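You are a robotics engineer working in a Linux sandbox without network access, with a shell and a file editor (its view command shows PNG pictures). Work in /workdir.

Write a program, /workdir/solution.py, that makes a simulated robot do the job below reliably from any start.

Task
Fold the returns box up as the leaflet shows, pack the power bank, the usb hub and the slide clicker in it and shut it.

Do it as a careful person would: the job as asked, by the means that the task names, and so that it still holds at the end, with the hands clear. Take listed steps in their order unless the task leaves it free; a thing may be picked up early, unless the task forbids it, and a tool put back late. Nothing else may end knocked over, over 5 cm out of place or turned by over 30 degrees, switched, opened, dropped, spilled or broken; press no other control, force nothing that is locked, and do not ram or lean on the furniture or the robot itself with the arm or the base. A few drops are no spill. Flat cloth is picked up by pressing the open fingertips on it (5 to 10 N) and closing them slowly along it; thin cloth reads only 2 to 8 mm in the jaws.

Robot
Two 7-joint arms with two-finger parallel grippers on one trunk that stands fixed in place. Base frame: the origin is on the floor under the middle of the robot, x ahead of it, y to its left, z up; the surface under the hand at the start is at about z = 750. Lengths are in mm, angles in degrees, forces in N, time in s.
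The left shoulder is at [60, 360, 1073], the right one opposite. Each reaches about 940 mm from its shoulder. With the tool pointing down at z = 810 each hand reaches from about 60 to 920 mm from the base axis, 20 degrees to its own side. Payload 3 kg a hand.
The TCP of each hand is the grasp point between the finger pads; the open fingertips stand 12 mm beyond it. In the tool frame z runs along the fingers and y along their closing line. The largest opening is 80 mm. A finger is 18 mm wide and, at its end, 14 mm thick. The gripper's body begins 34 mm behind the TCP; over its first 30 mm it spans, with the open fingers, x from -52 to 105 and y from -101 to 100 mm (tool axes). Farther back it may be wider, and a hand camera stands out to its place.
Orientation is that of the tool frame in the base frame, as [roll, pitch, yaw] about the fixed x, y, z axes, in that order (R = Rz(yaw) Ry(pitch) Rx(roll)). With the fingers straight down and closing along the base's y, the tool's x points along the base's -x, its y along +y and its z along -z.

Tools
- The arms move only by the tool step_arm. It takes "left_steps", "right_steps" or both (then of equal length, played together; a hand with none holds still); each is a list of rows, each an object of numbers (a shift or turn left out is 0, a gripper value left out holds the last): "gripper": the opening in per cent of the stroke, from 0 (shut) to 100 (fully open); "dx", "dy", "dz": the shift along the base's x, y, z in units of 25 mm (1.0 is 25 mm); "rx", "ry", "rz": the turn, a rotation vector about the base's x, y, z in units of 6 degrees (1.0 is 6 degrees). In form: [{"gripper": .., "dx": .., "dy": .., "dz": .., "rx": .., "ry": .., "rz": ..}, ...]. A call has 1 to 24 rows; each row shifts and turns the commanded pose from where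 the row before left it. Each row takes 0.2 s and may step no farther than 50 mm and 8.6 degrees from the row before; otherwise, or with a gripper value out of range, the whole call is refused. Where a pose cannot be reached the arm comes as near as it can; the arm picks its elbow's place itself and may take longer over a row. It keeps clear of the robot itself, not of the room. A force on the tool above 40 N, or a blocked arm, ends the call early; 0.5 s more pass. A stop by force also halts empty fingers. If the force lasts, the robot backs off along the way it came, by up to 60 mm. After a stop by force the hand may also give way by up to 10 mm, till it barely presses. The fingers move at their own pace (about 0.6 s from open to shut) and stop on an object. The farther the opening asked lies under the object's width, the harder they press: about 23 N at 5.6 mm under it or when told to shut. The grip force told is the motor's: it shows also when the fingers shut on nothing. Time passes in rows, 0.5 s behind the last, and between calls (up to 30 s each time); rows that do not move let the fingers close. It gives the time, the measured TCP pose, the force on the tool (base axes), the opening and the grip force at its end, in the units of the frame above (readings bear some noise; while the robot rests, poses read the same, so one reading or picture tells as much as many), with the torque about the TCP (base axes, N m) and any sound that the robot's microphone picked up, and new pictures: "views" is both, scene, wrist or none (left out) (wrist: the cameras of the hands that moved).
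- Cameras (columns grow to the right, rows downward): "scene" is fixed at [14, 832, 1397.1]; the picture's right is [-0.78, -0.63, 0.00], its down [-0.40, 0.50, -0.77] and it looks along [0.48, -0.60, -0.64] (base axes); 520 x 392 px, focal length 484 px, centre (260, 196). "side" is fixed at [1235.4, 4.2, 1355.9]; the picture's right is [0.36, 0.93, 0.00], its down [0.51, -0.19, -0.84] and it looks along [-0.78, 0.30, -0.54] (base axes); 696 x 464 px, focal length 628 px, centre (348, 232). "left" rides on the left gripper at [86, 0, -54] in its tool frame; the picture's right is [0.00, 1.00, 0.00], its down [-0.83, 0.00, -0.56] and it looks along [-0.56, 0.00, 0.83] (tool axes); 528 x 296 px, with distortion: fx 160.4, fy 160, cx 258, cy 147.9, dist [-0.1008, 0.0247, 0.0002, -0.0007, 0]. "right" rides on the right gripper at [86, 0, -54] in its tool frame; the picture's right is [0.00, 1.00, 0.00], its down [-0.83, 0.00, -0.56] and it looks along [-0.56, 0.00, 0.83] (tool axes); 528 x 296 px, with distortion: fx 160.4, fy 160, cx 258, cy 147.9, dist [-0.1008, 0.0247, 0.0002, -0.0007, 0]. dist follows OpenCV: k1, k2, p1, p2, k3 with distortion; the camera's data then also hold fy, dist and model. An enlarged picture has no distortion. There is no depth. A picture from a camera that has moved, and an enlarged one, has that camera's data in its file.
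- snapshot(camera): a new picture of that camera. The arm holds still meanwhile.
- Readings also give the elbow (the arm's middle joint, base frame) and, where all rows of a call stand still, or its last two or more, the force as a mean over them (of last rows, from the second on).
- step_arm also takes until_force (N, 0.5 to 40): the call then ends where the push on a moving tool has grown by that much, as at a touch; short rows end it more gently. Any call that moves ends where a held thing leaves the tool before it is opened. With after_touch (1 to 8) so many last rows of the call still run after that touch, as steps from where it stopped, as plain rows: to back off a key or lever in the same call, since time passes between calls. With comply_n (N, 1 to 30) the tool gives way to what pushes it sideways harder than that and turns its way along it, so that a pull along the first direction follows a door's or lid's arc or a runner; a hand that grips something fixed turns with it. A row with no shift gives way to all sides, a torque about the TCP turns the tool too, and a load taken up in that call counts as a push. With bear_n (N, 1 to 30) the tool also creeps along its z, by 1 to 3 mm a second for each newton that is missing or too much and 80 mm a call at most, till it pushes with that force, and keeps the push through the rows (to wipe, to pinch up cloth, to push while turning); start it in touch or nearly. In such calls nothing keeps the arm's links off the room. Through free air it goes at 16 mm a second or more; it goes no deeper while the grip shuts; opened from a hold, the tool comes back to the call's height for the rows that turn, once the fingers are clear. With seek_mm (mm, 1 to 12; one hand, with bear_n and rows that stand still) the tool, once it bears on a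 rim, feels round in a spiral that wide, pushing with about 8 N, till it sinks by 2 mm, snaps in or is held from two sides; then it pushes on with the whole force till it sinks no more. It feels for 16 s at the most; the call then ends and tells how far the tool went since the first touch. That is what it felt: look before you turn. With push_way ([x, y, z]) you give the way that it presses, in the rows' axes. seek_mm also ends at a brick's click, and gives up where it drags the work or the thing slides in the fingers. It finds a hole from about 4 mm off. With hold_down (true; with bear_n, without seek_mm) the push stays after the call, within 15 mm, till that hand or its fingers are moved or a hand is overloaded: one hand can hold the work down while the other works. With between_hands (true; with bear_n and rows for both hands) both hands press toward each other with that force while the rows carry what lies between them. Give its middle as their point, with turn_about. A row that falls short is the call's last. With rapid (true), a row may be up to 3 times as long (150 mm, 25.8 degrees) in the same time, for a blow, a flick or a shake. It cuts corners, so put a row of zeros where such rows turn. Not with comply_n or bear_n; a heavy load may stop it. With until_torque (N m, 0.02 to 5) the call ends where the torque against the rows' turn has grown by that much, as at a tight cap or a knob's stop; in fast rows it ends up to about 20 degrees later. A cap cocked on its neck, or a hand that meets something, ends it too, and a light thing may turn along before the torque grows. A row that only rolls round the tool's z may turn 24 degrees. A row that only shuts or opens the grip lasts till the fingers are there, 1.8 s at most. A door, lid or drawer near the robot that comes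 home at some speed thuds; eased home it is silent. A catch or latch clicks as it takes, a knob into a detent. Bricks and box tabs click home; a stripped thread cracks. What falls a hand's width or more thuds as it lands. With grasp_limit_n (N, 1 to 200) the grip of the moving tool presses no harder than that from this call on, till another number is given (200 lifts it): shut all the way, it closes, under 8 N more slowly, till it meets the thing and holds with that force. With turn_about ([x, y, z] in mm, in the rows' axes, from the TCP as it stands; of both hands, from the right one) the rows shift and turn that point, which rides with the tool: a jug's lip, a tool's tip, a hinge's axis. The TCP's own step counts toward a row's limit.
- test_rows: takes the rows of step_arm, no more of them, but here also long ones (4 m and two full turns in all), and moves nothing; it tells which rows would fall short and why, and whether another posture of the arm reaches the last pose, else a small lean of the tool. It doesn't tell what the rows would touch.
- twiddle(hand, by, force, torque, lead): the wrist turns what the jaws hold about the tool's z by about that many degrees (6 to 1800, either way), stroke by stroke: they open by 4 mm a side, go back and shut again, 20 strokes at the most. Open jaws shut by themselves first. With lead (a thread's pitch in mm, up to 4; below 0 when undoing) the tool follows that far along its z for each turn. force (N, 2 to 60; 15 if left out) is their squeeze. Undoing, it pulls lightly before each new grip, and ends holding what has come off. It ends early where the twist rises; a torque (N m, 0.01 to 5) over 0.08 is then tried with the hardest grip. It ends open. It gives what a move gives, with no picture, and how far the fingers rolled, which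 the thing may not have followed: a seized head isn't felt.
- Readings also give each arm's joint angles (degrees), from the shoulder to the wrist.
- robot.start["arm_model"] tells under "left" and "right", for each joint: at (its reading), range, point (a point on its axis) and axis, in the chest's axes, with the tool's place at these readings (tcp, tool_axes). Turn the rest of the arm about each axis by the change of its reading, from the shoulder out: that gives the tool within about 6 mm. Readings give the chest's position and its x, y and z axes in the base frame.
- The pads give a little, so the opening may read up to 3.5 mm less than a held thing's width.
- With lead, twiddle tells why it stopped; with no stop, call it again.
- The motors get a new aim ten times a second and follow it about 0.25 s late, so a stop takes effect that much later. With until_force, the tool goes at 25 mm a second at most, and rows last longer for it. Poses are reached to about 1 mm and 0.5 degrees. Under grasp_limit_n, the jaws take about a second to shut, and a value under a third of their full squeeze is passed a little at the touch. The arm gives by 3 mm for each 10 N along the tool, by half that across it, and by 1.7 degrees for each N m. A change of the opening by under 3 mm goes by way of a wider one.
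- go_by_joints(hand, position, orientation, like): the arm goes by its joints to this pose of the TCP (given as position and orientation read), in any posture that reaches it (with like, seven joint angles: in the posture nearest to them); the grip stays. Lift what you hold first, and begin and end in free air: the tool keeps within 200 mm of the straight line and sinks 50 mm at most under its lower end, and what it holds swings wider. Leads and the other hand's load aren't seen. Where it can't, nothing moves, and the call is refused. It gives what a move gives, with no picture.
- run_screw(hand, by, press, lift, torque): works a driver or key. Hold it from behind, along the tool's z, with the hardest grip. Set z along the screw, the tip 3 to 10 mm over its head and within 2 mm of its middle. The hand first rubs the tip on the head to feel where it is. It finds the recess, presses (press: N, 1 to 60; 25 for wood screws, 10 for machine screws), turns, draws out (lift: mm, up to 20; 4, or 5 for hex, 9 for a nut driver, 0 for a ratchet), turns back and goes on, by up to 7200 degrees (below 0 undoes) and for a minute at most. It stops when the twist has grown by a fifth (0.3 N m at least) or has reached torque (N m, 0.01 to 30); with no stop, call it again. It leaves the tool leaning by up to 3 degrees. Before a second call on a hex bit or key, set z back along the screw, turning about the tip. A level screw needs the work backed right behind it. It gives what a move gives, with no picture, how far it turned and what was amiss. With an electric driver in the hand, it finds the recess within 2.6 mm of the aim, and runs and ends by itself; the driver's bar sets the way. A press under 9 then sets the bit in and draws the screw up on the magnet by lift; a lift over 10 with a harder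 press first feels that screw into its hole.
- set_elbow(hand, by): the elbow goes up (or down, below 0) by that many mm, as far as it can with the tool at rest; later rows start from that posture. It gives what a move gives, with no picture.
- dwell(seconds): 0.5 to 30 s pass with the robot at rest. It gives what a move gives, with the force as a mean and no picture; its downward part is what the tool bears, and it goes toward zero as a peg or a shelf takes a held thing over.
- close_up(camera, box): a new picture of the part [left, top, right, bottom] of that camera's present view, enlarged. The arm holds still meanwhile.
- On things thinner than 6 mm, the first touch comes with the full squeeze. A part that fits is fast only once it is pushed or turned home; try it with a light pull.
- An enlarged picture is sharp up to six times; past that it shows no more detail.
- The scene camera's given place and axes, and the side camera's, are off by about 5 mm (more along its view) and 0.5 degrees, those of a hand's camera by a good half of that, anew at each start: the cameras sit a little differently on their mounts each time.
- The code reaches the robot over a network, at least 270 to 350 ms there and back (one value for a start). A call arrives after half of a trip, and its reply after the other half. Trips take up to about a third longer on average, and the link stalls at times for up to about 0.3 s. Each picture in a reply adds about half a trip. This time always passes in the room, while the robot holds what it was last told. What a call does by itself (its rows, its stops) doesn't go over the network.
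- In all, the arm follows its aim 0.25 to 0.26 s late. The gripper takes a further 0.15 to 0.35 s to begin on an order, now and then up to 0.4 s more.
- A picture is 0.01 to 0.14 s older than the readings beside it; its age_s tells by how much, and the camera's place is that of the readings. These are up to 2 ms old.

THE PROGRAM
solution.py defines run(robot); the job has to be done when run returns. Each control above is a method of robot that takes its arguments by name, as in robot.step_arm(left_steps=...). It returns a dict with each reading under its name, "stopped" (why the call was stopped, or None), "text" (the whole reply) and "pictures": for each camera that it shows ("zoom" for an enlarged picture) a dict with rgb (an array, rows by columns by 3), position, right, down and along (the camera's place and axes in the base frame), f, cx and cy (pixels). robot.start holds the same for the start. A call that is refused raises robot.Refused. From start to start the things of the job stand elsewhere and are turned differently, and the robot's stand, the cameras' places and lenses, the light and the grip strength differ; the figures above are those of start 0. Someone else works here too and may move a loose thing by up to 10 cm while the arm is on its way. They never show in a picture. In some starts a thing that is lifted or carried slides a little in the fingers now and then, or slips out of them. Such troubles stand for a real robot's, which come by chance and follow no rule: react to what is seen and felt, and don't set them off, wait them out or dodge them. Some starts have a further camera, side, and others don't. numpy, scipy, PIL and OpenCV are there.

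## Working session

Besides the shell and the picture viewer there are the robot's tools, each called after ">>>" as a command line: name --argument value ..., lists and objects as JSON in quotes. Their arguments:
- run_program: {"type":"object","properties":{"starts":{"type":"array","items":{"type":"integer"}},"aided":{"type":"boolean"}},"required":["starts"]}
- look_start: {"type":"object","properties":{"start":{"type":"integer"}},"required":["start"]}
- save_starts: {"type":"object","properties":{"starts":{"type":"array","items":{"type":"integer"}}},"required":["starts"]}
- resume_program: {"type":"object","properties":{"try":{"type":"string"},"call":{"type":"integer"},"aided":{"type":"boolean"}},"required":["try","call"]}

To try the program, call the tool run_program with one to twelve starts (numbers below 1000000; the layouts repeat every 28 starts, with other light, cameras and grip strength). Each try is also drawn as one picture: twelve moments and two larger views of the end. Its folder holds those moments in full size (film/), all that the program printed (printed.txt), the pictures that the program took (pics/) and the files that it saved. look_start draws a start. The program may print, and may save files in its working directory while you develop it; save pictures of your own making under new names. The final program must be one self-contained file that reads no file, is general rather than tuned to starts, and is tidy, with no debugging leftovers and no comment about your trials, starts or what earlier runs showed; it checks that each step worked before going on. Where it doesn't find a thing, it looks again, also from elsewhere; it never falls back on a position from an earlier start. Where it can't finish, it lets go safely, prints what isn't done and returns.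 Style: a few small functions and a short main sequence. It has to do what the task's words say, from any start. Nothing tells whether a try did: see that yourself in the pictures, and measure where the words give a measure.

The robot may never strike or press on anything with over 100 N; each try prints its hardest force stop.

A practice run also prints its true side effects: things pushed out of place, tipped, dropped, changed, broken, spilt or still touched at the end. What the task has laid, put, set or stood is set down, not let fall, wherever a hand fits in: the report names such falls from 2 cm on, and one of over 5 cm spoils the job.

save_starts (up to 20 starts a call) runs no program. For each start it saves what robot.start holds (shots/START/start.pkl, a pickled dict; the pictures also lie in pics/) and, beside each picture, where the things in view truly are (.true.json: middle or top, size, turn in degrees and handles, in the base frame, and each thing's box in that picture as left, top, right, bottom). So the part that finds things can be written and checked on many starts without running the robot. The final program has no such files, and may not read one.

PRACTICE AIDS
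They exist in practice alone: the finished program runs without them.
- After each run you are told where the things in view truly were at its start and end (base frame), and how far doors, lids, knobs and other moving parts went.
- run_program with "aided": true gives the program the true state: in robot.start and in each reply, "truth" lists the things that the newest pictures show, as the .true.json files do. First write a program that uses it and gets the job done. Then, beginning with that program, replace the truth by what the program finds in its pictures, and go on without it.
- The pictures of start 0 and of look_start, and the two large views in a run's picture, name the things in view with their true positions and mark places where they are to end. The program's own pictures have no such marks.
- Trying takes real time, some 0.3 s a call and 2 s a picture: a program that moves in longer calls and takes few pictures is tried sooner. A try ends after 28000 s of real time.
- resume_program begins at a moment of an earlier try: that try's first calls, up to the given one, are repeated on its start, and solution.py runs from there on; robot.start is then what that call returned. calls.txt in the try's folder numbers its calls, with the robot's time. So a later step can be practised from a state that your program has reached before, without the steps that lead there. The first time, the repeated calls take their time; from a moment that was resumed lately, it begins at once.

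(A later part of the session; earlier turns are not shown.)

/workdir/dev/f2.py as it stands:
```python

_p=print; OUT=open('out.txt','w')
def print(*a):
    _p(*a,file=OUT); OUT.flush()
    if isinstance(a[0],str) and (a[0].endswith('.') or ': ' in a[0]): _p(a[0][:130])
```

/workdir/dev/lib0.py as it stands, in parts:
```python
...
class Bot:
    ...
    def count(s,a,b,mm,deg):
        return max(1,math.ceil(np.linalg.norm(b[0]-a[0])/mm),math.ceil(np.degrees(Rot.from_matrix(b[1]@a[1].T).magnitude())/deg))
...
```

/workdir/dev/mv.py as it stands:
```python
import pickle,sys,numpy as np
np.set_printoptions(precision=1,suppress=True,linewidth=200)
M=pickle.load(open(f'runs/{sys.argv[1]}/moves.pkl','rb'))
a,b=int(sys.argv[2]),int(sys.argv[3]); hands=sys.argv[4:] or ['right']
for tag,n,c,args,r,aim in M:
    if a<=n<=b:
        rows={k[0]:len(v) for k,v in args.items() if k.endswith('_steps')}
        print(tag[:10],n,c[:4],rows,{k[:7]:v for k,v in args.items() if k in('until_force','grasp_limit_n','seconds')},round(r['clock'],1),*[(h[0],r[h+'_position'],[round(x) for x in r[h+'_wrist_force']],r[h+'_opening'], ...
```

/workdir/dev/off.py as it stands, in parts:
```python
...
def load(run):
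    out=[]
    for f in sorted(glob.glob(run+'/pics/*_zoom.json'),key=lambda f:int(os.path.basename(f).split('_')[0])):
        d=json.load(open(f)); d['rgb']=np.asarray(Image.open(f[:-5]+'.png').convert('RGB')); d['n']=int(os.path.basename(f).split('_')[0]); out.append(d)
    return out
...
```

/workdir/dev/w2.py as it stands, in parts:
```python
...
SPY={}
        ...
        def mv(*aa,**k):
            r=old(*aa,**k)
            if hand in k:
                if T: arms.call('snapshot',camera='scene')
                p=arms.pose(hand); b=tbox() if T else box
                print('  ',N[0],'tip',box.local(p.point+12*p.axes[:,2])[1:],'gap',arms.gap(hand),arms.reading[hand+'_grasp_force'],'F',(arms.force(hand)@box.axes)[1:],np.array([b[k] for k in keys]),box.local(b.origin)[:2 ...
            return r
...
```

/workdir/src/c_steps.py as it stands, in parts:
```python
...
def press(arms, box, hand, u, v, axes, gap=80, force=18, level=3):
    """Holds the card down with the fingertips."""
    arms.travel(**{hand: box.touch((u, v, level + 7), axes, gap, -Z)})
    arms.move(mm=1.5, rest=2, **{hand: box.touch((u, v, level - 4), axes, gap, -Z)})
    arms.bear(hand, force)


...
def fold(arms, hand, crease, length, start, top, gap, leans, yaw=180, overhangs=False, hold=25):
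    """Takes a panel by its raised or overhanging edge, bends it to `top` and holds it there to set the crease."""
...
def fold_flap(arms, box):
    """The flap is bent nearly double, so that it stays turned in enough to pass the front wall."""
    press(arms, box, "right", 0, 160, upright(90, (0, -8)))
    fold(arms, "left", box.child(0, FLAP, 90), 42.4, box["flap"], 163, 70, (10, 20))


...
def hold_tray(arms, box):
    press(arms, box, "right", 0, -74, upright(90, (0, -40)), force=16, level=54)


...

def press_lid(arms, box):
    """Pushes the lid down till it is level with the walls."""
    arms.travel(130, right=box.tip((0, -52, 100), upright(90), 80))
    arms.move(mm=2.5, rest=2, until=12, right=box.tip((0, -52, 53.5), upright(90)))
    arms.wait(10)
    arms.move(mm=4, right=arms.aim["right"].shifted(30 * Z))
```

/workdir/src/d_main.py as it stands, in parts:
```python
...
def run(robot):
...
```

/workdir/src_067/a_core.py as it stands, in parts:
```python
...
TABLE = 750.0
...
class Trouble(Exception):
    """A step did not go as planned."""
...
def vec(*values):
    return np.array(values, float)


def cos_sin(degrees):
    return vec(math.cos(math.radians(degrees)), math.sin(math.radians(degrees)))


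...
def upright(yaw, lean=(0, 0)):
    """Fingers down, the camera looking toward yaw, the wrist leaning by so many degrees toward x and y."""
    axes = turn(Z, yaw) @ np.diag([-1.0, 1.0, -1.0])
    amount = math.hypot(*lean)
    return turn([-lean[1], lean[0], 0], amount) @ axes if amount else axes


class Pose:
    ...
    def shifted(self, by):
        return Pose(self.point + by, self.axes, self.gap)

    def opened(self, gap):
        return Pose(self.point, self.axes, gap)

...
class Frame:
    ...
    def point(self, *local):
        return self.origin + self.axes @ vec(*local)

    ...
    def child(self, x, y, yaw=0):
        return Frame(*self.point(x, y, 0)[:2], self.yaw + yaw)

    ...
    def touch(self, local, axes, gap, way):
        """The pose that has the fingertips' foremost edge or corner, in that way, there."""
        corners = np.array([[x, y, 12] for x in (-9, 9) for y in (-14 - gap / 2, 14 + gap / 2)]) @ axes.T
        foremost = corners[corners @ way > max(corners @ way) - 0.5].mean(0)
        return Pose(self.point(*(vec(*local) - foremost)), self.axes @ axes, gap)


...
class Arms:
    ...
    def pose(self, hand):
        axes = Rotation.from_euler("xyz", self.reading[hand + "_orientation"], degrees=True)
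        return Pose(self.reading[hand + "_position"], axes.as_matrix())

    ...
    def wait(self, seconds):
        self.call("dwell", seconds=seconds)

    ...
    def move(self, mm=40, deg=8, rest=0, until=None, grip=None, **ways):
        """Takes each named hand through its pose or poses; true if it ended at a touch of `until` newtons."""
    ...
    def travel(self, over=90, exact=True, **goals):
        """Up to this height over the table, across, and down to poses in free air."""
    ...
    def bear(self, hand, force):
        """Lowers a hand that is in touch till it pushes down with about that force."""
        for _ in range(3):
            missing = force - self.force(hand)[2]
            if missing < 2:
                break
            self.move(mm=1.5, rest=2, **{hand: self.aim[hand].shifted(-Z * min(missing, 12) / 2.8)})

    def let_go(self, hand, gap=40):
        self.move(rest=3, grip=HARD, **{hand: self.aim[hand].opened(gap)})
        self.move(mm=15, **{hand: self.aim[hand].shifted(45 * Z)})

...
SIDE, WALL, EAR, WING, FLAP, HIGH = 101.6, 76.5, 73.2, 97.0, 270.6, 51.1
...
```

>>> run_program --starts '[1006]' --aided true

```text
start 1006: the program ran to its end; ended at 1347 s after 483 calls; force stops 0; side effects: none; picture: runs/068_start1006/film.png
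truly, at the start (base frame, mm): returns box middle [570.0, 178.0, 751.0], turned 9.0 degrees; power bank middle [748.0, -195.0, 760.0], turned 5.0 degrees; returns box inside top [569.0, 180.0, 753.0], turned 9.0 degrees; usb hub middle [556.0, -276.0, 759.0], turned 86.0 degrees; slide clicker middle [556.0, -96.0, 760.0], turned 58.0 degrees; returns box right side middle [695.0, 198.0, 751.0], turned to 0.0 degrees (shut 90.0, open 0.0); returns box right back ear middle [679.0, 298.0, 751.0], turned to 0.0 degrees (shut 90.0, open 0.0); returns box back wall middle [554.0, 279.0, 751.0], turned to -0.0 degrees (shut 90.0, open 0.0); returns box right front ear middle [711.0, 97.0, 751.0], turned to -0.0 degrees (shut 90.0, open 0.0); returns box front wall middle [585.0, 77.0, 751.0], turned to -0.0 degrees (shut 90.0, open 0.0); returns box right lid wing middle [654.0, 396.0, 751.0], turned to 0.0 degrees (shut 90.0, open 0.0); returns box wall top middle [590.0, 49.0, 751.0], turned to -0.0 degrees (shut 90.0, open 0.0); returns box lid middle [539.0, 375.0, 751.0], turned to 0.0 degrees (shut 90.0, open 0.0); returns box left side middle [444.0, 159.0, 751.0], turned to 0.0 degrees (shut 90.0, open 0.0); returns box inner wall middle [594.0, 21.0, 751.0], turned to -0.0 degrees (shut 90.0, open 0.0); returns box left back ear middle [428.0, 260.0, 751.0], turned to 0.0 degrees (shut 90.0, open 0.0)
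truly, at the end (base frame, mm): returns box middle [538.0, 2.0, 751.0], turned -89.0 degrees; power bank middle [538.0, 65.0, 763.0], turned -89.0 degrees; returns box inside top [540.0, 2.0, 753.0], turned -89.0 degrees; usb hub middle [541.0, 5.0, 762.0], turned 1.0 degrees; slide clicker middle [541.0, -52.0, 763.0], turned 91.0 degrees; returns box right lid wing middle [542.0, -96.0, 783.0], turned to 87.8 degrees (shut 90.0, open 0.0); returns box right side middle [541.0, -100.0, 777.0], turned to 89.2 degrees (shut 90.0, open 0.0); returns box right front ear middle [467.0, -73.0, 777.0], turned to 89.6 degrees (shut 90.0, open 0.0); returns box wall top middle [465.0, 0.0, 803.0], turned to 87.0 degrees (shut 90.0, open 0.0); returns box lid middle [543.0, 2.0, 802.0], turned to 89.6 degrees (shut 90.0, open 0.0); returns box right back ear middle [613.0, -70.0, 777.0], turned to 90.0 degrees (shut 90.0, open 0.0); returns box lid flap middle [475.0, 0.0, 782.0], turned to 98.4 degrees (shut 90.0, open 0.0); returns box inner wall middle [469.0, 0.0, 778.0], turned to 92.2 degrees (shut 90.0, open 0.0); returns box front wall middle [461.0, 0.0, 777.0], turned to 89.4 degrees (shut 90.0, open 0.0)
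truly, parts that move: returns box right side turns from 90 (shut) to 0 (open) degrees: 0 at the start, 0 to 147.1 on the way, 89.2 at the end; returns box right back ear turns from 90 (shut) to 0 (open) degrees: 0 at the start, -29.1 to 150 on the way, 90 at the end; returns box back wall turns from 90 (shut) to 0 (open) degrees: -0 at the start, -1 to 45.5 on the way, 42.9 at the end; returns box right front ear turns from 90 (shut) to 0 (open) degrees: -0 at the start, -29.2 to 150.4 on the way, 89.6 at the end; returns box front wall turns from 90 (shut) to 0 (open) degrees: -0 at the start, -3.5 to 90.5 on the way, 89.4 at the end; returns box right lid wing turns from 90 (shut) to 0 (open) degrees: 0 at the start, -0.1 to 102.2 on the way, 87.8 at the end; returns box wall top turns from 90 (shut) to 0 (open) degrees: -0 at the start, -0.1 to 98.1 on the way, 87 at the end; returns box lid turns from 90 (shut) to 0 (open) degrees: 0 at the start, -0.1 to 89.6 on the way, 89.6 at the end
4  23.5] gap 39.9 0.5 F [2.3 3.8] [90.4 98.1 50.1] [ 0.1 -1.8] 0
   232 tip [-69.8  21.5] gap 39.9 0.2 F [2.2 4.3] [90.3 97.9 54.5] [ 0.1 -1.8] 0
   234 tip [-69.5  21. ] gap 39.7 0.5 F [1.1 3.2] [90.3 97.9 54.6] [ 0.1 -1.8] 0
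   236 tip [-70.8  21. ] gap 32.1 5.5 F [ 4.9 -0.6] [89.8 97.1 61. ] [ 0.1 -1.8] 0
   238 tip [-73.2  23.6] gap 26.7 11.3 F [2.3 3.6] [89.2 85.4 78.4] [ 0.1 -1.8] 0
   240 tip [-75.   25.1] gap 21.7 13.5 F [4.1 2.2] [90.  73.4 96.9] [ 0.1 -1.8] 0
   242 tip [-77.8  24.8] gap 15.1 21.8 F [2.5 2.1] [ 90.5  70.1 110. ] [ 0.1 -1.8] 0
   244 tip [-77.8  24.8] gap 15.0 22.4 F [1.9 1.9] [ 90.5  70.1 109.9] [ 0.1 -1.8] 0
   246 tip [-77.8  24.3] gap 15.6 11.4 F [-1.   1.8] [ 90.5  73.3 106.9] [ 0.1 -1.8] 0
   248 tip [-78.   19.3] gap 15.6 10.6 F [-3.5 11.9] [ 90.5  79.4 100.9] [ 0.1 -1.8] 2
   250 tip [-78.   19.7] gap 19.3 0.0 F [ 0.  -0.9] [89.5 79.3 99.8] [ 0.1 -1.8] 2
   252 tip [-72.8  24.7] gap 36.4 0.1 F [-0.  -0.9] [89.5 79.3 99.8] [ 0.1 -1.8] 2
   254 tip [-72.7  24.7] gap 70.1 0.2 F [ 0.  -0.5] [89.5 79.3 99.8] [ 0.1 -1.8] 2
   256 tip [-72.3  68. ] gap 70.1 0.0 F [0.3 0.2] [89.5 79.3 99.8] [ 0.1 -1.8] 2
roll_front 261 721 [539.3  39.6] 0.5 err [0.3 2.6] fw:89/90 wt:80/79 iw:100/100 clk 2
seat_tabs 270 738 [539.9  39.4] 0.6 err [0.9 1.4] fw:88/89 wt:85/86 iw:95/93 clk 2
fold_far_wing 288 791 [539.6  40.9] 0.6 err [0.6 1.9] fw:60/60 clk 2
fold_near_wing 306 844 [542.5  41.6] 0.9 err [0.5 2.6] nw:54/56 clk 2
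raise_flap 324 897 [543.   41.2] 1.1 err [1.  2.2] flap:17/17 clk 2
fold_flap 343 968 [543.6  40.7] 1.1 err [0.6 1.7] flap:96/96 clk 2
fold_flap 360 1031 [544.4  41.9] 1.2 err [0.4 1.9] flap:97/99 clk 2
raise_lid 379 1085 [544.8  40.6] 0.9 err [0.8 1.6] bw:18/-0 lid:4/-0 clk 2
crease_lid 395 1144 [546.1  41.3] 0.8 err [0.1 2.3] bw:40/22 lid:20/13 clk 2
 hover power bank 398 0.78 [2.4 4.3] [0.4 1.3]
carry 412 1178 [544.9  42.1] 0.8 err [-0.1  3.1]  clk 2
 hover usb hub 415 0.76 [1.6 5. ] [0.6 1. ]
carry 430 1215 [545.   41.9] 0.7 err [0.  2.9]  clk 2
 hover slide clicker 433 0.8 [0.3 2.8] [0.3 0.8]
carry 447 1248 [545.   41.9] 0.8 err [-0.   2.9]  clk 2
packed 449 420.0 {'power': [480.0, 44.0, 90.0], 'usb h': [540.0, 44.0, 90.0], 'slide': [600.0, 44.0, 90.0]} 3
slide_tray 461 1281 [537.4   0.7] -89.1 err [1.4 1.7]  clk 2
tuck_lid 473 1314 [536.7   2.8] -88.0 err [0.7 1.8] bw:91/43 lid:68/68 nw:88/88 fw:88/87 clk 2
press_lid 483 1346 [538.8   3.4] -88.4 err [0.8 1.4] bw:91/43 lid:90/90 clk 2
The box is folded up, packed and shut.
```

```bash
cd /workdir && for d in runs/065_* runs/066_* runs/068_*; do echo $(basename $d) $(grep -h "^fold_flap\|^tuck_lid\|^press_lid\|^raise_lid" $(ls $d/out.txt $d/printed.txt 2>/dev/null | head -1) | sed -E 's/ [0-9]+ [0-9]+ \[ *([0-9]+)[^]]*\] [-0-9.]+ err \[[^]]*\]/ x\1/; s/ clk 2//; s/ nw:.*//'); done | cut -c1-230; python3 dev/mv.py 068_start1006 325 379 left right | grep -v " go_b" | cut -c1-220
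```

```text
065_start1 fold_flap x503 flap:103/104 raise_lid x503 bw:18/-0 lid:4/-0 tuck_lid x491 bw:89/45 lid:76/77 press_lid x493 bw:89/45 lid:90/91
065_start10 fold_flap x472 flap:100/102 raise_lid x473 bw:17/-0 lid:6/-0 tuck_lid x431 bw:88/44 lid:70/69 press_lid x434 bw:88/44 lid:90/91
065_start13 fold_flap x542 flap:98/99 raise_lid x543 bw:18/-0 lid:5/-0 tuck_lid x536 bw:92/43 lid:66/67 press_lid x540 bw:92/43 lid:87/89
065_start14 fold_flap x493 flap:100/102 raise_lid x494 bw:18/-0 lid:6/-0 tuck_lid x485 bw:90/44 lid:70/70 press_lid x489 bw:90/44 lid:89/89
065_start15 fold_flap x471 flap:100/102 raise_lid x470 bw:18/-0 lid:5/-0 tuck_lid x436 bw:90/44 lid:70/70 press_lid x438 bw:90/44 lid:91/91
065_start2 fold_flap x472 flap:101/102 raise_lid x473 bw:17/-0 lid:6/-0 tuck_lid x437 bw:88/87 lid:68/68 press_lid x441 lid:93/92
065_start3 fold_flap x443 flap:102/104 raise_lid x444 bw:19/-0 lid:4/-1 tuck_lid x421 bw:91/90 lid:70/70 press_lid x424 lid:90/89
065_start4 fold_flap x539 flap:103/104 raise_lid x539 bw:19/-0 lid:3/-0 tuck_lid x537 bw:91/44 lid:69/69 press_lid x542 bw:91/44 lid:89/89
065_start5 fold_flap x472 flap:101/101 raise_lid x471 bw:18/-0 lid:7/-0 tuck_lid x436 bw:91/90 lid:66/66 press_lid x440 lid:96/91
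065_start6 fold_flap x533 flap:102/103 raise_lid x534 bw:19/-0 lid:6/0 tuck_lid x533 bw:90/44 lid:71/71 press_lid x534 bw:90/44 lid:89/89
065_start7 fold_flap x588 flap:95/97 fold_flap x589 flap:100/102 raise_lid x590 bw:18/-0 lid:5/-0 tuck_lid x591 bw:87/44 lid:77/77 press_lid x591 bw:87/44 lid:98/92
065_start9 fold_flap x450 flap:101/103 raise_lid x440 bw:0/-0 lid:11/13 raise_lid x440 bw:25/-0 lid:5/15 tuck_lid x421 bw:86/41 lid:70/70 press_lid x428 bw:86/41 lid:99/92
066_start16 fold_flap x528 flap:98/100 raise_lid x528 bw:20/-0 lid:4/-0 tuck_lid x535 bw:88/44 lid:74/75 press_lid x536 bw:88/44 lid:90/89
066_start18 fold_flap x469 flap:101/102 raise_lid x470 bw:17/-0 lid:5/-0 tuck_lid x435 bw:88/44 lid:72/71 press_lid x438 bw:88/44 lid:92/91
066_start19 fold_flap x470 flap:102/103 raise_lid x471 bw:18/-0 lid:6/-0 tuck_lid x433 bw:90/42 lid:68/70 press_lid x438 bw:90/42 lid:89/90
066_start20 fold_flap x496 flap:99/100 raise_lid x497 bw:18/-0 lid:5/-0 tuck_lid x484 bw:87/43 lid:74/74 press_lid x487 bw:87/43 lid:100/91
066_start21 fold_flap x538 flap:104/103 raise_lid x538 bw:17/-0 lid:5/-0 tuck_lid x536 bw:89/44 lid:69/69 press_lid x540 bw:89/44 lid:90/90
066_start22 fold_flap x471 flap:101/104 raise_lid x471 bw:20/-0 lid:4/-0 tuck_lid x438 bw:87/44 lid:75/76 press_lid x439 bw:87/44 lid:98/91
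066_start23 fold_flap x546 flap:102/103 raise_lid x547 bw:18/-0 lid:6/-0 tuck_lid x538 bw:87/44 lid:76/76 press_lid x540 bw:87/44 lid:92/92
066_start24 fold_flap x471 flap:101/103 raise_lid x471 bw:18/-0 lid:5/-0 tuck_lid x439 bw:88/43 lid:73/73 press_lid x441 bw:88/43 lid:91/90
066_start25 fold_flap x548 flap:99/101 raise_lid x547 bw:18/-0 lid:6/0 tuck_lid x537 bw:90/44 lid:71/72 press_lid x538 bw:90/44 lid:88/89
066_start26 fold_flap x532 flap:98/99 raise_lid x533 bw:17/-0 lid:6/-0 tuck_lid x538 bw:89/43 lid:70/70 press_lid x539 bw:89/43 lid:90/91
066_start27 fold_flap x543 flap:101/101 raise_lid x545 bw:17/-0 lid:5/-0 tuck_lid x534 bw:90/44 lid:70/70 press_lid x536 bw:90/44 lid:89/89
066_start6 fold_flap x536 flap:99/100 raise_lid x537 bw:17/-0 lid:7/0 tuck_lid x532 bw:90/45 lid:70/70 press_lid x533 bw:90/45 lid:89/90
068_start1006 fold_flap x543 flap:96/96 fold_flap x544 flap:97/99 raise_lid x544 bw:18/-0 lid:4/-0 tuck_lid x536 bw:91/43 lid:68/68 press_lid x538 bw:91/43 lid:90/90
fold_flap 325 step {'r': 18} {} 903.0 ('l', [465.2, 422.1, 1147.7], [0, -1, 1], 80.0, 0) ('r', [538.8, 207.7, 771.7], [0, 1, 1], 79.9, 0) 
fold_flap 326 step {'r': 1} {} 904.1 ('l', [465.1, 422.3, 1147.7], [0, 0, 0], 80.0, 0) ('r', [540.5, 208.2, 773.8], [-1, -1, 0], 79.9, 0) 
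fold_flap 327 step {'r': 10} {} 907.2 ('l', [465.0, 422.1, 1147.8], [0, 1, 0], 80.0, 0) ('r', [539.7, 209.4, 766.4], [-1, -1, 4], 80.0, 0) 
fold_flap 328 step {'r': 5} {} 909.0 ('l', [464.9, 422.0, 1147.9], [0, 0, 0], 80.0, 0) ('r', [539.7, 209.5, 766.3], [-4, -3, 12], 80.0, 0) 
fold_flap 329 step {'r': 4} {} 910.7 ('l', [464.8, 422.0, 1148.0], [0, 0, 1], 80.0, 0) ('r', [540.0, 209.7, 766.2], [-6, -4, 16], 80.0, 0) 
fold_flap 330 step {'l': 14} {} 914.4 ('l', [534.2, 371.9, 774.0], [0, 0, 0], 70.2, 0) ('r', [540.2, 209.8, 766.2], [-4, -3, 16], 80.0, 0) 
fold_flap 331 step {'l': 1} {} 915.5 ('l', [536.6, 372.6, 775.2], [-1, 0, 0], 70.2, 0) ('r', [540.2, 209.8, 766.2], [-4, -3, 15], 80.0, 0) 
fold_flap 332 step {'l': 10} {} 918.4 ('l', [538.3, 361.2, 766.4], [1, 2, 1], 70.2, 0) ('r', [540.2, 209.9, 766.2], [-4, -4, 16], 80.0, 0) 
fold_flap 333 step {'l': 24} {} 924.1 ('l', [538.8, 315.5, 789.9], [-1, 4, 1], 70.3, 0) ('r', [540.5, 209.3, 766.0], [-3, -4, 16], 80.0, 0) 
fold_flap 334 step {'l': 15} {} 928.0 ('l', [538.7, 297.9, 771.7], [-1, 2, 4], 69.9, 0) ('r', [540.6, 209.4, 766.0], [-2, -4, 16], 80.0, 0) 
fold_flap 335 step {'l': 4} {} 929.6 ('l', [539.0, 297.5, 770.4], [-1, 2, 7], 70.0, 0) ('r', [540.6, 209.4, 766.0], [-3, -2, 16], 80.0, 0) 
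fold_flap 336 step {'l': 3} {} 931.1 ('l', [539.0, 297.5, 770.2], [-1, 1, 10], 70.0, 0) ('r', [540.6, 209.4, 766.0], [-3, -4, 16], 80.0, 0) 
fold_flap 337 dwel {} {'seconds': 25} 957.0 ('l', [539.3, 297.6, 770.2], [0, 1, 10], 70.0, 0) ('r', [540.9, 209.5, 766.0], [-1, -3, 15], 80.0, 0) 
fold_flap 338 step {'l': 14} {} 960.8 ('l', [537.5, 328.7, 790.6], [0, 0, 0], 70.1, 0) ('r', [541.0, 209.6, 766.0], [-2, -2, 15], 80.0, 0) 
fold_flap 339 step {'l': 19, 'r': 19} {} 965.5 ('l', [466.1, 425.1, 1150.9], [0, 0, -1], 80.0, 0) ('r', [460.3, -240.5, 1165.5], [1, 1, 0], 79.8, 0) 
fold_flap 344 step {'r': 18} {} 974.1 ('l', [466.0, 425.1, 1151.0], [-1, -1, 0], 80.0, 0) ('r', [540.0, 207.1, 774.3], [0, 0, 0], 79.8, 0) 
fold_flap 345 step {'r': 1} {} 975.2 ('l', [466.0, 425.2, 1150.9], [0, 0, 0], 80.0, 0) ('r', [540.8, 208.3, 773.7], [0, 0, -1], 79.8, 0) 
fold_flap 346 step {'r': 10} {} 978.1 ('l', [465.7, 425.0, 1151.1], [-1, -1, -1], 80.0, 0) ('r', [541.1, 209.0, 766.2], [-2, -4, 10], 79.8, 0) 
fold_flap 347 step {'r': 4} {} 979.8 ('l', [465.7, 425.0, 1151.1], [0, -1, 0], 80.0, 0) ('r', [541.1, 209.0, 766.1], [-3, -4, 14], 79.8, 0) 
fold_flap 348 step {'r': 3} {} 981.3 ('l', [465.6, 424.9, 1151.2], [0, 0, 0], 80.0, 0) ('r', [541.1, 209.1, 766.0], [-4, -5, 16], 79.8, 0) 
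fold_flap 349 step {'l': 14} {} 985.0 ('l', [537.0, 328.1, 791.9], [1, 0, 1], 70.2, 0) ('r', [541.2, 209.2, 766.0], [-2, -4, 16], 79.8, 0) 
fold_flap 350 step {'l': 1} {} 986.1 ('l', [538.8, 328.2, 793.2], [0, 0, 0], 70.2, 0) ('r', [541.2, 209.3, 766.0], [-2, -5, 15], 79.8, 0) 
fold_flap 351 step {'l': 23} {} 991.5 ('l', [539.2, 297.0, 771.4], [1, 3, 1], 70.2, 0) ('r', [541.3, 209.3, 766.1], [-2, -2, 15], 79.8, 0) 
fold_flap 352 step {'l': 3} {} 993.1 ('l', [539.2, 296.9, 771.1], [0, 1, 5], 70.2, 0) ('r', [541.3, 209.3, 766.1], [-1, -3, 16], 79.8, 0) 
fold_flap 353 step {'l': 3} {} 994.5 ('l', [539.1, 296.5, 770.4], [-1, 0, 9], 70.2, 0) ('r', [541.3, 209.3, 766.1], [-2, -2, 16], 79.8, 0) 
fold_flap 354 dwel {} {'seconds': 25} 1020.4 ('l', [539.3, 296.5, 770.3], [0, 1, 8], 70.2, 0) ('r', [541.5, 209.4, 766.1], [-2, -2, 15], 79.8, 0) 
fold_flap 355 step {'l': 14} {} 1024.1 ('l', [538.4, 328.6, 790.1], [0, 0, -1], 70.2, 0) ('r', [541.5, 209.4, 766.1], [-2, -3, 16], 79.8, 0) 
fold_flap 356 step {'l': 19, 'r': 19} {} 1028.9 ('l', [466.2, 424.5, 1152.0], [-1, 0, 1], 80.1, 0) ('r', [461.2, -243.3, 1160.3], [1, -1, 0], 79.8, 0) 
raise_lid 361 step {'r': 14} {} 1036.7 ('l', [466.3, 424.6, 1152.0], [0, 0, 0], 80.1, 0) ('r', [547.3, -34.0, 825.8], [-1, 0, 0], 79.8, 0) 
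raise_lid 362 step {'r': 1} {} 1037.9 ('l', [466.3, 424.4, 1152.1], [0, 0, 0], 80.1, 0) ('r', [545.3, -32.8, 825.5], [0, 0, 0], 79.8, 0) 
raise_lid 363 step {'r': 10} {} 1040.8 ('l', [466.0, 424.6, 1152.2], [0, 1, 0], 80.1, 0) ('r', [544.9, -31.4, 818.9], [-2, -1, 12], 79.9, 0) 
raise_lid 364 step {'r': 3} {} 1042.3 ('l', [466.0, 424.6, 1152.1], [0, 1, 0], 80.1, 0) ('r', [544.9, -31.7, 818.9], [0, 2, 15], 79.9, 0) 
raise_lid 365 step {'l': 24} {} 1048.0 ('l', [637.2, 278.0, 810.2], [-1, 1, 0], 72.2, 0) ('r', [544.9, -31.5, 818.7], [-2, 0, 16], 79.9, 0) 
raise_lid 366 step {'l': 2} {} 1049.3 ('l', [637.0, 278.8, 780.4], [0, 1, 0], 72.2, 0) ('r', [544.9, -31.4, 818.7], [-1, 1, 15], 79.9, 1) 
raise_lid 367 step {'l': 1} {} 1050.5 ('l', [636.8, 278.8, 779.7], [0, -1, 1], 72.2, 0) ('r', [545.0, -31.4, 818.7], [-1, 1, 15], 79.9, 0) 
raise_lid 368 step {'l': 8} {'grasp_l': 200} 1054.3 ('l', [637.3, 279.2, 780.0], [0, 0, 0], 3.1, 22) ('r', [545.0, -31.4, 818.7], [-1, 0, 15], 79.9, 0) 
raise_lid 369 step {'l': 20} {} 1059.2 ('l', [640.3, 181.5, 901.5], [1, 3, 1], 3.1, 21) ('r', [545.2, -31.9, 818.5], [0, 0, 15], 79.9, 0) 
raise_lid 370 dwel {} {'seconds': 8} 1068.2 ('l', [640.0, 181.2, 901.4], [1, 2, 0], 3.0, 22) ('r', [545.1, -32.3, 818.6], [-2, 0, 15], 79.9, 0) 
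raise_lid 371 step {'l': 8} {} 1070.8 ('l', [638.0, 246.2, 851.3], [0, 0, 0], 3.1, 22) ('r', [545.1, -32.0, 818.7], [-1, 0, 14], 79.9, 0) 
raise_lid 372 step {'l': 4} {'grasp_l': 200} 1073.1 ('l', [637.4, 247.3, 850.6], [0, 1, 0], 59.7, 0) ('r', [545.1, -32.0, 818.7], [-1, -1, 16], 79.9, 0) 
raise_lid 373 step {'l': 3} {} 1074.6 ('l', [637.6, 248.1, 894.6], [0, 0, 1], 59.7, 0) ('r', [545.1, -32.1, 818.7], [0, -2, 14], 79.9, 0) 
raise_lid 374 step {'l': 24, 'r': 24} {} 1080.2 ('l', [473.0, 414.7, 1143.6], [0, 0, 0], 79.6, 0) ('r', [464.0, -230.2, 1154.8], [0, 0, 0], 79.8, 0) 
raise_lid 375 step {'l': 3, 'r': 3} {} 1081.8 ('l', [464.6, 422.9, 1154.7], [0, 0, 0], 79.6, 0) ('r', [459.0, -239.4, 1166.9], [0, 0, 0], 79.8, 0) 
```

```bash
cd /workdir && cat > dev/fl.py <<'E'
import pickle,glob,sys,numpy as np
from scipy.spatial.transform import Rotation as R
np.set_printoptions(precision=1,suppress=True,linewidth=200)
for d in sorted(sum([glob.glob(f'runs/{p}_*') for p in sys.argv[1:]],[])):
    try: M=pickle.load(open(d+'/moves.pkl','rb')); L=pickle.load(open(d+'/log.pkl','rb'))
    except Exception as e: continue
    for tag,n,c,args,r,aim in M:
        if tag=='fold_flap' and c=='dwell':
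            l=[x for x in L if x['n']>n][0]; T=l['T']; b=T['returns box']; A=R.from_euler('z',b['yaw'],degrees=True).as_matrix()
            o=np.r_[b['centre'][:2],750]; ax=R.from_euler('xyz',r['left_orientation'],degrees=True).as_matrix()
            tip=(np.array(r['left_position'])+12*ax[:,2]-o)@A; z=A.T@ax[:,2]
            print(d[5:],'x',round(o[0]),'tip',tip,'lean',round(np.degrees(np.arctan2(-z[1],-z[2])),1),round(np.degrees(np.arctan2(-z[0],-z[2])),1),'F',np.array(r['left_wrist_force'])@A,'R',np.array(r['right_wrist_force'])@A,'flap',round(T['flap']['now'],1))
E
python3 dev/fl.py 065 066 068
```

```text
065_start1 x 502 tip [  0.1 251.8   7.5] lean 19.8 -0.1 F [0.5 2.7 8.8] R [-2.9 -3.4 17.8] flap 103.7
065_start10 x 472 tip [  0.3 252.2   8.1] lean 19.5 0.0 F [-0.2  4.4  6.5] R [-1.6 -4.8 16.1] flap 101.8
065_start13 x 542 tip [ -0.  252.5   8.8] lean 19.8 -0.1 F [-2.1  1.2  8.3] R [-1.6 -1.8 17.7] flap 98.7
065_start14 x 494 tip [ -0.7 252.6   7.9] lean 20.2 -0.1 F [0.5 0.1 7.8] R [-2.  -2.5 15.4] flap 102.3
065_start15 x 471 tip [ -0.8 253.1   8.1] lean 20.0 0.0 F [0.6 1.6 8.1] R [-1.2 -4.4 17. ] flap 101.8
065_start2 x 472 tip [ -2.6 250.9   8.5] lean 19.6 -0.1 F [0.2 1.4 7.8] R [-3.1 -4.5 16.3] flap 101.6
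065_start3 x 444 tip [  1.6 251.7   7.5] lean 19.9 0.1 F [-0.7  2.2  8. ] R [-0.2 -3.5 17.4] flap 103.7
065_start4 x 539 tip [ -1.4 254.4   7.1] lean 19.7 0.0 F [-1.1  0.1  9.8] R [-2.4 -2.2 16.4] flap 103.7
065_start5 x 472 tip [  0.6 252.2   8.1] lean 19.5 0.1 F [-2.8  1.6  7.7] R [-2.8 -2.7 16.2] flap 101.4
065_start6 x 534 tip [  0.5 250.3   8.2] lean 19.9 0.1 F [-2.5  2.9  6. ] R [-1.7 -5.1 16. ] flap 102.8
065_start7 x 587 tip [  5.2 254.4   8.9] lean 19.7 0.1 F [-0.7  0.5  9.3] R [-1.7 -2.7 16.3] flap 96.9
065_start7 x 588 tip [  3.  249.4   8.5] lean 19.9 0.1 F [ 0.6 -0.6  6.4] R [-2.9 -0.9 18.7] flap 101.9
065_start9 x 449 tip [ -0.2 250.6   7.9] lean 20.1 0.0 F [0.  1.7 6.2] R [ 0.2 -6.4 16.2] flap 103.0
066_start16 x 528 tip [ -0.4 251.8   8.8] lean 19.5 -0.0 F [-0.4  2.8  6.9] R [-2.3 -3.6 15.7] flap 99.5
066_start18 x 469 tip [ -0.1 251.    8.3] lean 19.9 -0.0 F [0.  3.4 6.6] R [-2.2 -4.1 15.6] flap 101.9
066_start19 x 470 tip [ -0.8 251.5   7.9] lean 20.0 -0.1 F [-0.4  1.   8.1] R [-1.8 -2.1 17.5] flap 102.6
066_start20 x 495 tip [  0.3 253.3   8.3] lean 19.6 -0.1 F [-1.2  3.4  7.5] R [-2.  -4.6 16. ] flap 100.1
066_start21 x 539 tip [ -0.8 252.    7.5] lean 19.8 0.1 F [0.3 1.7 6.9] R [-3.7 -3.2 15.3] flap 103.3
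066_start22 x 470 tip [ -1.2 253.5   7.6] lean 20.2 -0.0 F [-2.1 -0.5 10. ] R [-0.1 -2.9 14.9] flap 103.7
066_start23 x 546 tip [  1.  251.3   7.8] lean 19.7 0.1 F [0.5 3.7 6.4] R [-2.6 -5.5 19.2] flap 103.0
066_start24 x 471 tip [ -0.1 253.3   7.7] lean 20.0 -0.1 F [2.2 0.6 7.9] R [-1.7 -2.6 16.1] flap 102.8
066_start25 x 547 tip [  2.3 253.1   8. ] lean 19.7 0.1 F [0.7 0.7 8.4] R [-2.6 -2.  16. ] flap 101.0
066_start26 x 531 tip [ -2.2 252.4   8.9] lean 19.8 -0.1 F [-0.1  4.8  6. ] R [-1.1 -2.7 16.1] flap 99.3
066_start27 x 544 tip [ -1.7 251.    8.3] lean 19.7 -0.2 F [1.2 1.1 7. ] R [-1.8 -4.2 17.8] flap 101.4
066_start6 x 537 tip [  0.9 251.5   8.7] lean 19.8 0.1 F [2.  1.7 7.3] R [-3.2 -5.1 18.2] flap 100.5
068_start1006 x 543 tip [  0.8 254.5   8.9] lean 19.9 -0.0 F [0.1 0.9 9.5] R [-1.3 -3.1 15.3] flap 96.5
068_start1006 x 544 tip [ -0.2 252.5   9. ] lean 19.8 -0.1 F [-0.1  1.   7.8] R [-1.8 -2.4 14.6] flap 98.6
```

```bash
cd /workdir && grep -n "fold_flap" -A12 $(ls runs/065_start9/out.txt runs/065_start9/printed.txt 2>/dev/null | head -1) | cut -c1-200 | head -20; python3 - <<'E'
import pickle,numpy as np
M=pickle.load(open('runs/065_start9/moves.pkl','rb'))
ns=[n for t,n,*_ in M if t=='raise_lid']; print(ns[0],ns[-1])
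import subprocess; print(subprocess.run(f'python3 dev/mv.py 065_start9 {ns[0]} {ns[0]+16} left right | cut -c1-250',shell=True,capture_output=True,text=True).stdout)
E
for r in runs/067_start10*; do python3 - $r <<'E'
import sys
L=[l.split() for l in open(sys.argv[1]+'/calls.txt') if l[0].isdigit()]
t=[(int(l[0]),float(l[1]),l[3]) for l in L]
print(sys.argv[1][-4:],[(b[0],round(b[1]-a[1],1)) for a,b in zip(t,t[1:]) if b[2]=='step_arm' and b[1]-a[1]>9])
E
done
```

```text
60:fold_flap 413 1090 [450.1  27.4] -2.9 err [1.1 1.4] flap:101/103 clk 2
61-raise_lid 431 1142 [440.2  20.5] -2.1 err [1.2 1.5] bw:0/-0 lid:11/13 clk 2
62-raise_lid 450 1197 [440.8  21. ] -2.0 err [0.8 3. ] bw:25/-0 lid:5/15 clk 2
63-crease_lid 467 1256 [441.6  20.6] -1.9 err [0.6 2.6] bw:39/18 lid:24/16 clk 2
64- hover power bank 470 0.82 [ 2.  -1.9] [0.  0.1]
65-carry 484 1290 [441.6  21.3] -1.7 err [0.6 3.3]  clk 2
66- hover usb hub 487 0.77 [-3.2 -1.9] [-0.2  0.1]
67-carry 502 1326 [441.9  21.7] -1.7 err [0.9 3.7]  clk 2
68- hover slide clicker 505 0.81 [ 1.9 -3.2] [-0.1 -0.2]
69-carry 519 1359 [442.7  21.6] -1.7 err [0.7 3.6]  clk 2
70-packed 521 272.0 {'power': [376.0, 32.0, 90.0], 'usb h': [436.0, 24.0, 90.0], 'slide': [496.0, 20.0, 90.0]} 3
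71-slide_tray 532 1390 [424.9   7.3] -89.7 err [3.9 1.3]  clk 2
72-tuck_lid 544 1422 [421.2   8. ] -90.7 err [0.2 2. ] bw:86/41 lid:70/70 nw:88/88 fw:88/88 clk 2
414 448
raise_lid 414 step {'r': 14} {} 1095.9 ('l', [444.2, 417.6, 1147.5], [0, 0, 0], 79.8, 0) ('r', [446.2, -47.6, 826.7], [-1, -1, 0], 79.9, 0) 
raise_lid 415 step {'r': 1} {} 1096.9 ('l', [444.2, 417.4, 1147.5], [-1, 0, 1], 79.8, 0) ('r', [447.1, -47.3, 825.6], [0, 0, 0], 79.9, 0) 
raise_lid 416 step {'r': 10} {} 1099.8 ('l', [444.0, 417.5, 1147.5], [0, 0, 0], 79.8, 0) ('r', [446.7, -45.9, 819.0], [-3, 1, 14], 79.9, 1) 
raise_lid 417 step {'l': 24} {} 1105.5 ('l', [555.6, 264.3, 853.7], [0, 1, 0], 72.2, 0) ('r', [446.9, -45.9, 818.8], [-3, 0, 16], 80.0, 1) 
raise_lid 418 step {'l': 4} {} 1107.2 ('l', [561.6, 257.5, 776.6], [0, 0, 0], 72.2, 0) ('r', [447.0, -45.9, 818.8], [-1, 2, 14], 80.0, 1) 
raise_lid 419 step {'l': 1} {} 1108.3 ('l', [557.6, 257.7, 780.5], [0, 0, 0], 72.2, 0) ('r', [447.0, -45.9, 818.8], [0, 0, 14], 80.0, 2) 
raise_lid 420 step {'l': 8} {'grasp_l': 200} 1111.2 ('l', [558.0, 258.0, 781.3], [2, 1, 2], 2.6, 42) ('r', [447.0, -45.9, 818.8], [-3, -1, 15], 79.9, 1) 
raise_lid 421 step {'l': 20} {} 1116.2 ('l', [552.4, 158.1, 903.5], [-1, 0, 1], 2.6, 42) ('r', [446.9, -47.4, 813.8], [0, -1, -1], 79.9, 0) 
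raise_lid 422 dwel {} {'seconds': 8} 1125.0 ('l', [552.3, 158.2, 903.7], [0, -1, 0], 2.5, 42) ('r', [447.1, -47.1, 813.9], [0, -1, 1], 79.9, 0) 
raise_lid 423 step {'l': 8} {} 1127.5 ('l', [553.1, 222.9, 853.6], [0, -2, 0], 2.7, 42) ('r', [447.1, -47.2, 814.0], [0, 0, 0], 79.9, 0) 
raise_lid 424 step {'l': 4} {'grasp_l': 200} 1129.8 ('l', [553.5, 224.1, 853.5], [0, 0, 0], 60.2, 0) ('r', [447.1, -47.2, 813.9], [0, -1, 0], 79.9, 0) 
raise_lid 425 step {'l': 3} {} 1131.2 ('l', [554.1, 224.8, 897.2], [1, -1, 0], 60.2, 0) ('r', [447.1, -47.3, 813.8], [0, 0, 0], 79.9, 0) 
raise_lid 426 step {'l': 24, 'r': 24} {} 1136.9 ('l', [451.9, 402.5, 1140.2], [0, 0, 0], 80.0, 0) ('r', [444.1, -223.4, 1142.6], [0, 0, -1], 79.9, 0) 
raise_lid 427 step {'l': 4, 'r': 4} {} 1138.5 ('l', [443.3, 419.4, 1159.7], [0, 0, 0], 80.0, 0) ('r', [442.6, -239.7, 1161.9], [-1, 0, -1], 79.9, 0) 
raise_lid 428 go_b {} {} 1140.7 ('l', [443.4, 419.0, 1159.5], [0, 1, -1], 80.0, 0) ('r', [442.6, -239.8, 1161.9], [0, 0, -1], 79.9, 0) 
raise_lid 429 go_b {} {} 1141.9 ('l', [443.3, 419.0, 1159.6], [0, 0, 0], 80.0, 0) ('r', [442.6, -239.7, 1162.0], [0, 1, 0], 79.9, 0) 

1000 []
1001 []
1002 []
1003 []
1004 []
1005 []
1006 [(360, 13.4)]
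1007 []
1008 []
1009 []
1010 []
1011 []
```

```bash
cd /workdir && cat > dev/ht.py <<'E'
import pickle,glob,sys,numpy as np
from scipy.spatial.transform import Rotation as R
np.set_printoptions(precision=1,suppress=True,linewidth=200)
for d in sorted(sum([glob.glob(f'runs/{p}_*') for p in sys.argv[1:]],[])):
    try: M=pickle.load(open(d+'/moves.pkl','rb')); L=pickle.load(open(d+'/log.pkl','rb'))
    except Exception as e: continue
    out=[]
    for k,(tag,n,c,args,r,aim) in enumerate(M):
        if tag in('raise_lid','crease_lid') and c=='dwell':
            j=k
            while 'right_steps' not in M[j][3]: j-=1
            r0=M[j][4]; s=[]
            for rr,l in((r0,[x for x in L if x['n']<n][-1]),(r,[x for x in L if x['n']>n][0])):
                b=l['T']['returns box']; A=R.from_euler('z',b['yaw'],degrees=True).as_matrix()
                o=np.r_[b['centre'][:2],750]; ax=R.from_euler('xyz',rr['right_orientation'],degrees=True).as_matrix()
                cs=[(np.array(rr['right_position'])+ax@[x,0,12]-o)@A for x in(-9,9)]
                s+=[min(cs,key=lambda c:c[2])[1:],round(rr['right_wrist_force'][2])]
            out+=[tag[:2],*s]
    print(d[5:],*out)
E
python3 dev/ht.py 065 066 068; python3 - <<'E'
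import pickle
L=pickle.load(open('/workdir/runs/068_start1006/log.pkl','rb'))
T=L[-4]['T']
for k in('returns box','wall top','front wall','inner wall'): print(T[k])
E
```

```text
065_start1 ra [-73.8  53.9] 15 [-73.7  54. ] 14 cr [-75.4  53.8] 15 [-77.1  53.7] 15
065_start10 ra [-74.2  53.9] 16 [-74.   53.9] 18 cr [-73.3  53.9] 17 [-73.8  54.1] 16
065_start13 ra [-72.1  54.2] 15 [-71.7  53.9] 13 cr [-71.2  53.8] 15 [-72.1  53.8] 15
065_start14 ra [-74.3  54.2] 16 [-74.1  54. ] 15 cr [-73.1  53.9] 16 [-74.   54.1] 14
065_start15 ra [-74.7  53.9] 18 [-74.3  53.9] 15 cr [-72.3  54.2] 16 [-72.6  54. ] 16
065_start2 ra [-77.   53.7] 17 [-79.1  52.3] 14 cr [-74.7  54.2] 16 [-74.1  53.9] 16
065_start3 ra [-73.5  54.2] 16 [-74.4  53.9] 16 cr [-75.9  54. ] 18 [-76.6  53.7] 18
065_start4 ra [-75.  54.] 16 [-75.5  53.8] 16 cr [-73.9  54. ] 14 [-73.2  54. ] 13
065_start5 ra [-73.8  54.2] 15 [-72.5  54.2] 15 cr [-73.7  54.1] 19 [-73.6  54. ] 19
065_start6 ra [-76.2  53.6] 16 [-79.   52.1] 12 cr [-73.3  54. ] 17 [-74.3  54. ] 16
065_start7 ra [-72.4  54.3] 15 [-72.9  54.2] 14 cr [-72.4  54.1] 14 [-72.9  54. ] 14
065_start9 ra [-71.  54.] 14 [-64.9  48.9] 1 ra [-71.6  54.3] 16 [-71.5  53.9] 16 cr [-71.3  53.9] 18 [-71.3  53.7] 18
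066_start16 ra [-72.7  54.1] 15 [-72.6  54.1] 14 cr [-73.   54.1] 15 [-73.4  54.1] 16
066_start18 ra [-74.9  54. ] 16 [-74.5  53.8] 16 cr [-74.8  53.8] 18 [-76.   53.8] 19
066_start19 ra [-72.4  54. ] 16 [-71.3  53.9] 16 cr [-72.7  54.1] 17 [-73.8  53.8] 16
066_start20 ra [-71.4  54.1] 18 [-72.  54.] 17 cr [-72.4  54.3] 16 [-72.9  53.9] 14
066_start21 ra [-74.1  54.1] 16 [-73.8  53.9] 17 cr [-73.   54.2] 15 [-73.7  54.1] 14
066_start22 ra [-71.4  54.3] 14 [-71.6  54.1] 12 cr [-72.6  54. ] 15 [-72.4  53.9] 15
066_start23 ra [-75.1  53.9] 14 [-76.   53.8] 14 cr [-74.3  53.9] 14 [-74.8  53.9] 14
066_start24 ra [-71.9  54.1] 16 [-72.2  54. ] 15 cr [-72.5  54. ] 16 [-72.8  54. ] 16
066_start25 ra [-74.6  54.2] 17 [-74.7  53.7] 16 cr [-73.1  54.1] 17 [-73.2  54. ] 16
066_start26 ra [-72.4  54.1] 15 [-73.6  54.2] 15 cr [-73.8  53.9] 15 [-74.3  53.8] 14
066_start27 ra [-74.9  54.1] 16 [-75.2  54.1] 16 cr [-75.4  53.8] 15 [-76.5  53.8] 14
066_start6 ra [-75.   54.1] 16 [-76.6  53.6] 17 cr [-73.2  54.2] 15 [-74.  54.] 14
068_start1006 ra [-70.9  53.9] 15 [-70.5  53.6] 15 cr [-72.5  54. ] 14 [-73.8  54. ] 14
{'name': 'returns box', 'centre': [545.0, 39.0, 751.0], 'size': [203.0, 153.0, 3.0], 'yaw': 1.0, 'tilt': 0, 'foot_top_z': [750.0, 753.0]}
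{'name': 'returns box wall top', 'centre': [546.0, -34.0, 803.0], 'moves': 'turns', 'axis': [-1.0, -0.01, 0.0], 'pivot': [546.0, -38.0, 802.0], 'now': 87.9, 'shut_open': [90.0, 0.0]}
{'name': 'returns box front wall', 'centre': [546.0, -38.0, 777.0], 'moves': 'turns', 'axis': [-1.0, -0.01, 0.0], 'pivot': [546.0, -38.0, 751.0], 'now': 89.4, 'shut_open': [90.0, 0.0]}
{'name': 'returns box inner wall', 'centre': [546.0, -31.0, 778.0], 'handles': [[546.0, -30.0, 761.0]], 'moves': 'turns', 'axis': [-1.0, -0.01, 0.0], 'pivot': [546.0, -31.0, 803.0], 'now': 91.3, 'shut_open': [90.0, 0.0]}
```

```bash
cd /workdir && python3 - <<'E'
import re
p='src/c_steps.py'; s=open(p).read()
def rep(a,b):
    global s
    assert s.count(a)==1,a; s=s.replace(a,b)
rep('''    arms.travel(**{hand: box.touch((u, v, level + 7), axes, gap, -Z)})
    arms.move(mm=1.5, rest=2, **{hand: box.touch((u, v, level - 4), axes, gap, -Z)})
    arms.bear(hand, force)
''','''    on = box.touch((u, v, level), axes, gap, -Z)
    arms.travel(**{hand: on.shifted(7 * Z)})
    arms.move(mm=1.5, rest=2, **{hand: on.shifted(-4 * Z)})
    arms.bear(hand, force)
    if arms.pose(hand).point[2] < on.point[2] - 5:
        raise Trouble("the fingertips missed the card")
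''')
rep('box["flap"], 163, 70','box["flap"], 165, 70')
rep('press(arms, box, "right", 0, -74,','press(arms, box, "right", 0, -75,')
rep('''def press_lid(arms, box):
    """Pushes the lid down till it is level with the walls."""
    arms.travel(130, right=box.tip((0, -52, 100), upright(90), 80))
    arms.move(mm=2.5, rest=2, until=12, right=box.tip((0, -52, 53.5), upright(90)))
    arms.wait(10)
    arms.move(mm=4, right=arms.aim["right"].shifted(30 * Z))
''','''def guide_flap(arms, box):
    """One fingertip holds the lid while the other pushes the flap off the front wall and starts it down inside."""
    inward = box.axes @ vec(0, *cos_sin(9))
    arms.travel(110, right=box.tip((0, -37, 81), upright(180, (0, -9)), 80))
    arms.move(mm=1.5, until=4, right=arms.aim["right"].shifted(-18 * Z))
    arms.bear("right", 10)
    for gap in (75, 70, 65, 61):
        with suppress(Slip):
            arms.move(mm=1.5, rest=1, right=arms.aim["right"].shifted(2.3 * inward).opened(gap))
    with suppress(Slip):
        arms.move(mm=1, rest=1, until=10, right=arms.aim["right"].shifted(-6 * Z))
    arms.let_go("right", 72)


def press_lid(arms, box):
    """Pushes the lid down till it is level with the walls, or helps the flap in if that catches."""
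    arms.travel(130, right=box.tip((0, -52, 100), upright(90), 80))
    arms.move(mm=2.5, rest=2, until=12, right=box.tip((0, -52, 53.5), upright(90)))
    if arms.pose("right").point[2] > TABLE + 92:
        guide_flap(arms, box)
    else:
        arms.wait(10)
        arms.move(mm=4, right=arms.aim["right"].shifted(30 * Z))
''')
open(p,'w').write(s)
E
cat > dev/o3.py <<'E'

SPY['press_lid']=('right',['back wall','lid','flap'])
def fold_flap(arms, box):
    press(arms, box, "right", 0, 160, upright(90, (0, -8)))
    fold(arms, "left", box.child(0, FLAP, 90), 42.4, box["flap"], 148, 70, (10, 20))
LID=(LID[0],(fold_flap,{"flap":(75,90)}),*LID[2:])
E
./mk.sh src/*.py dev/w2.py dev/o3.py dev/f2.py && echo built
```

```text
built
```

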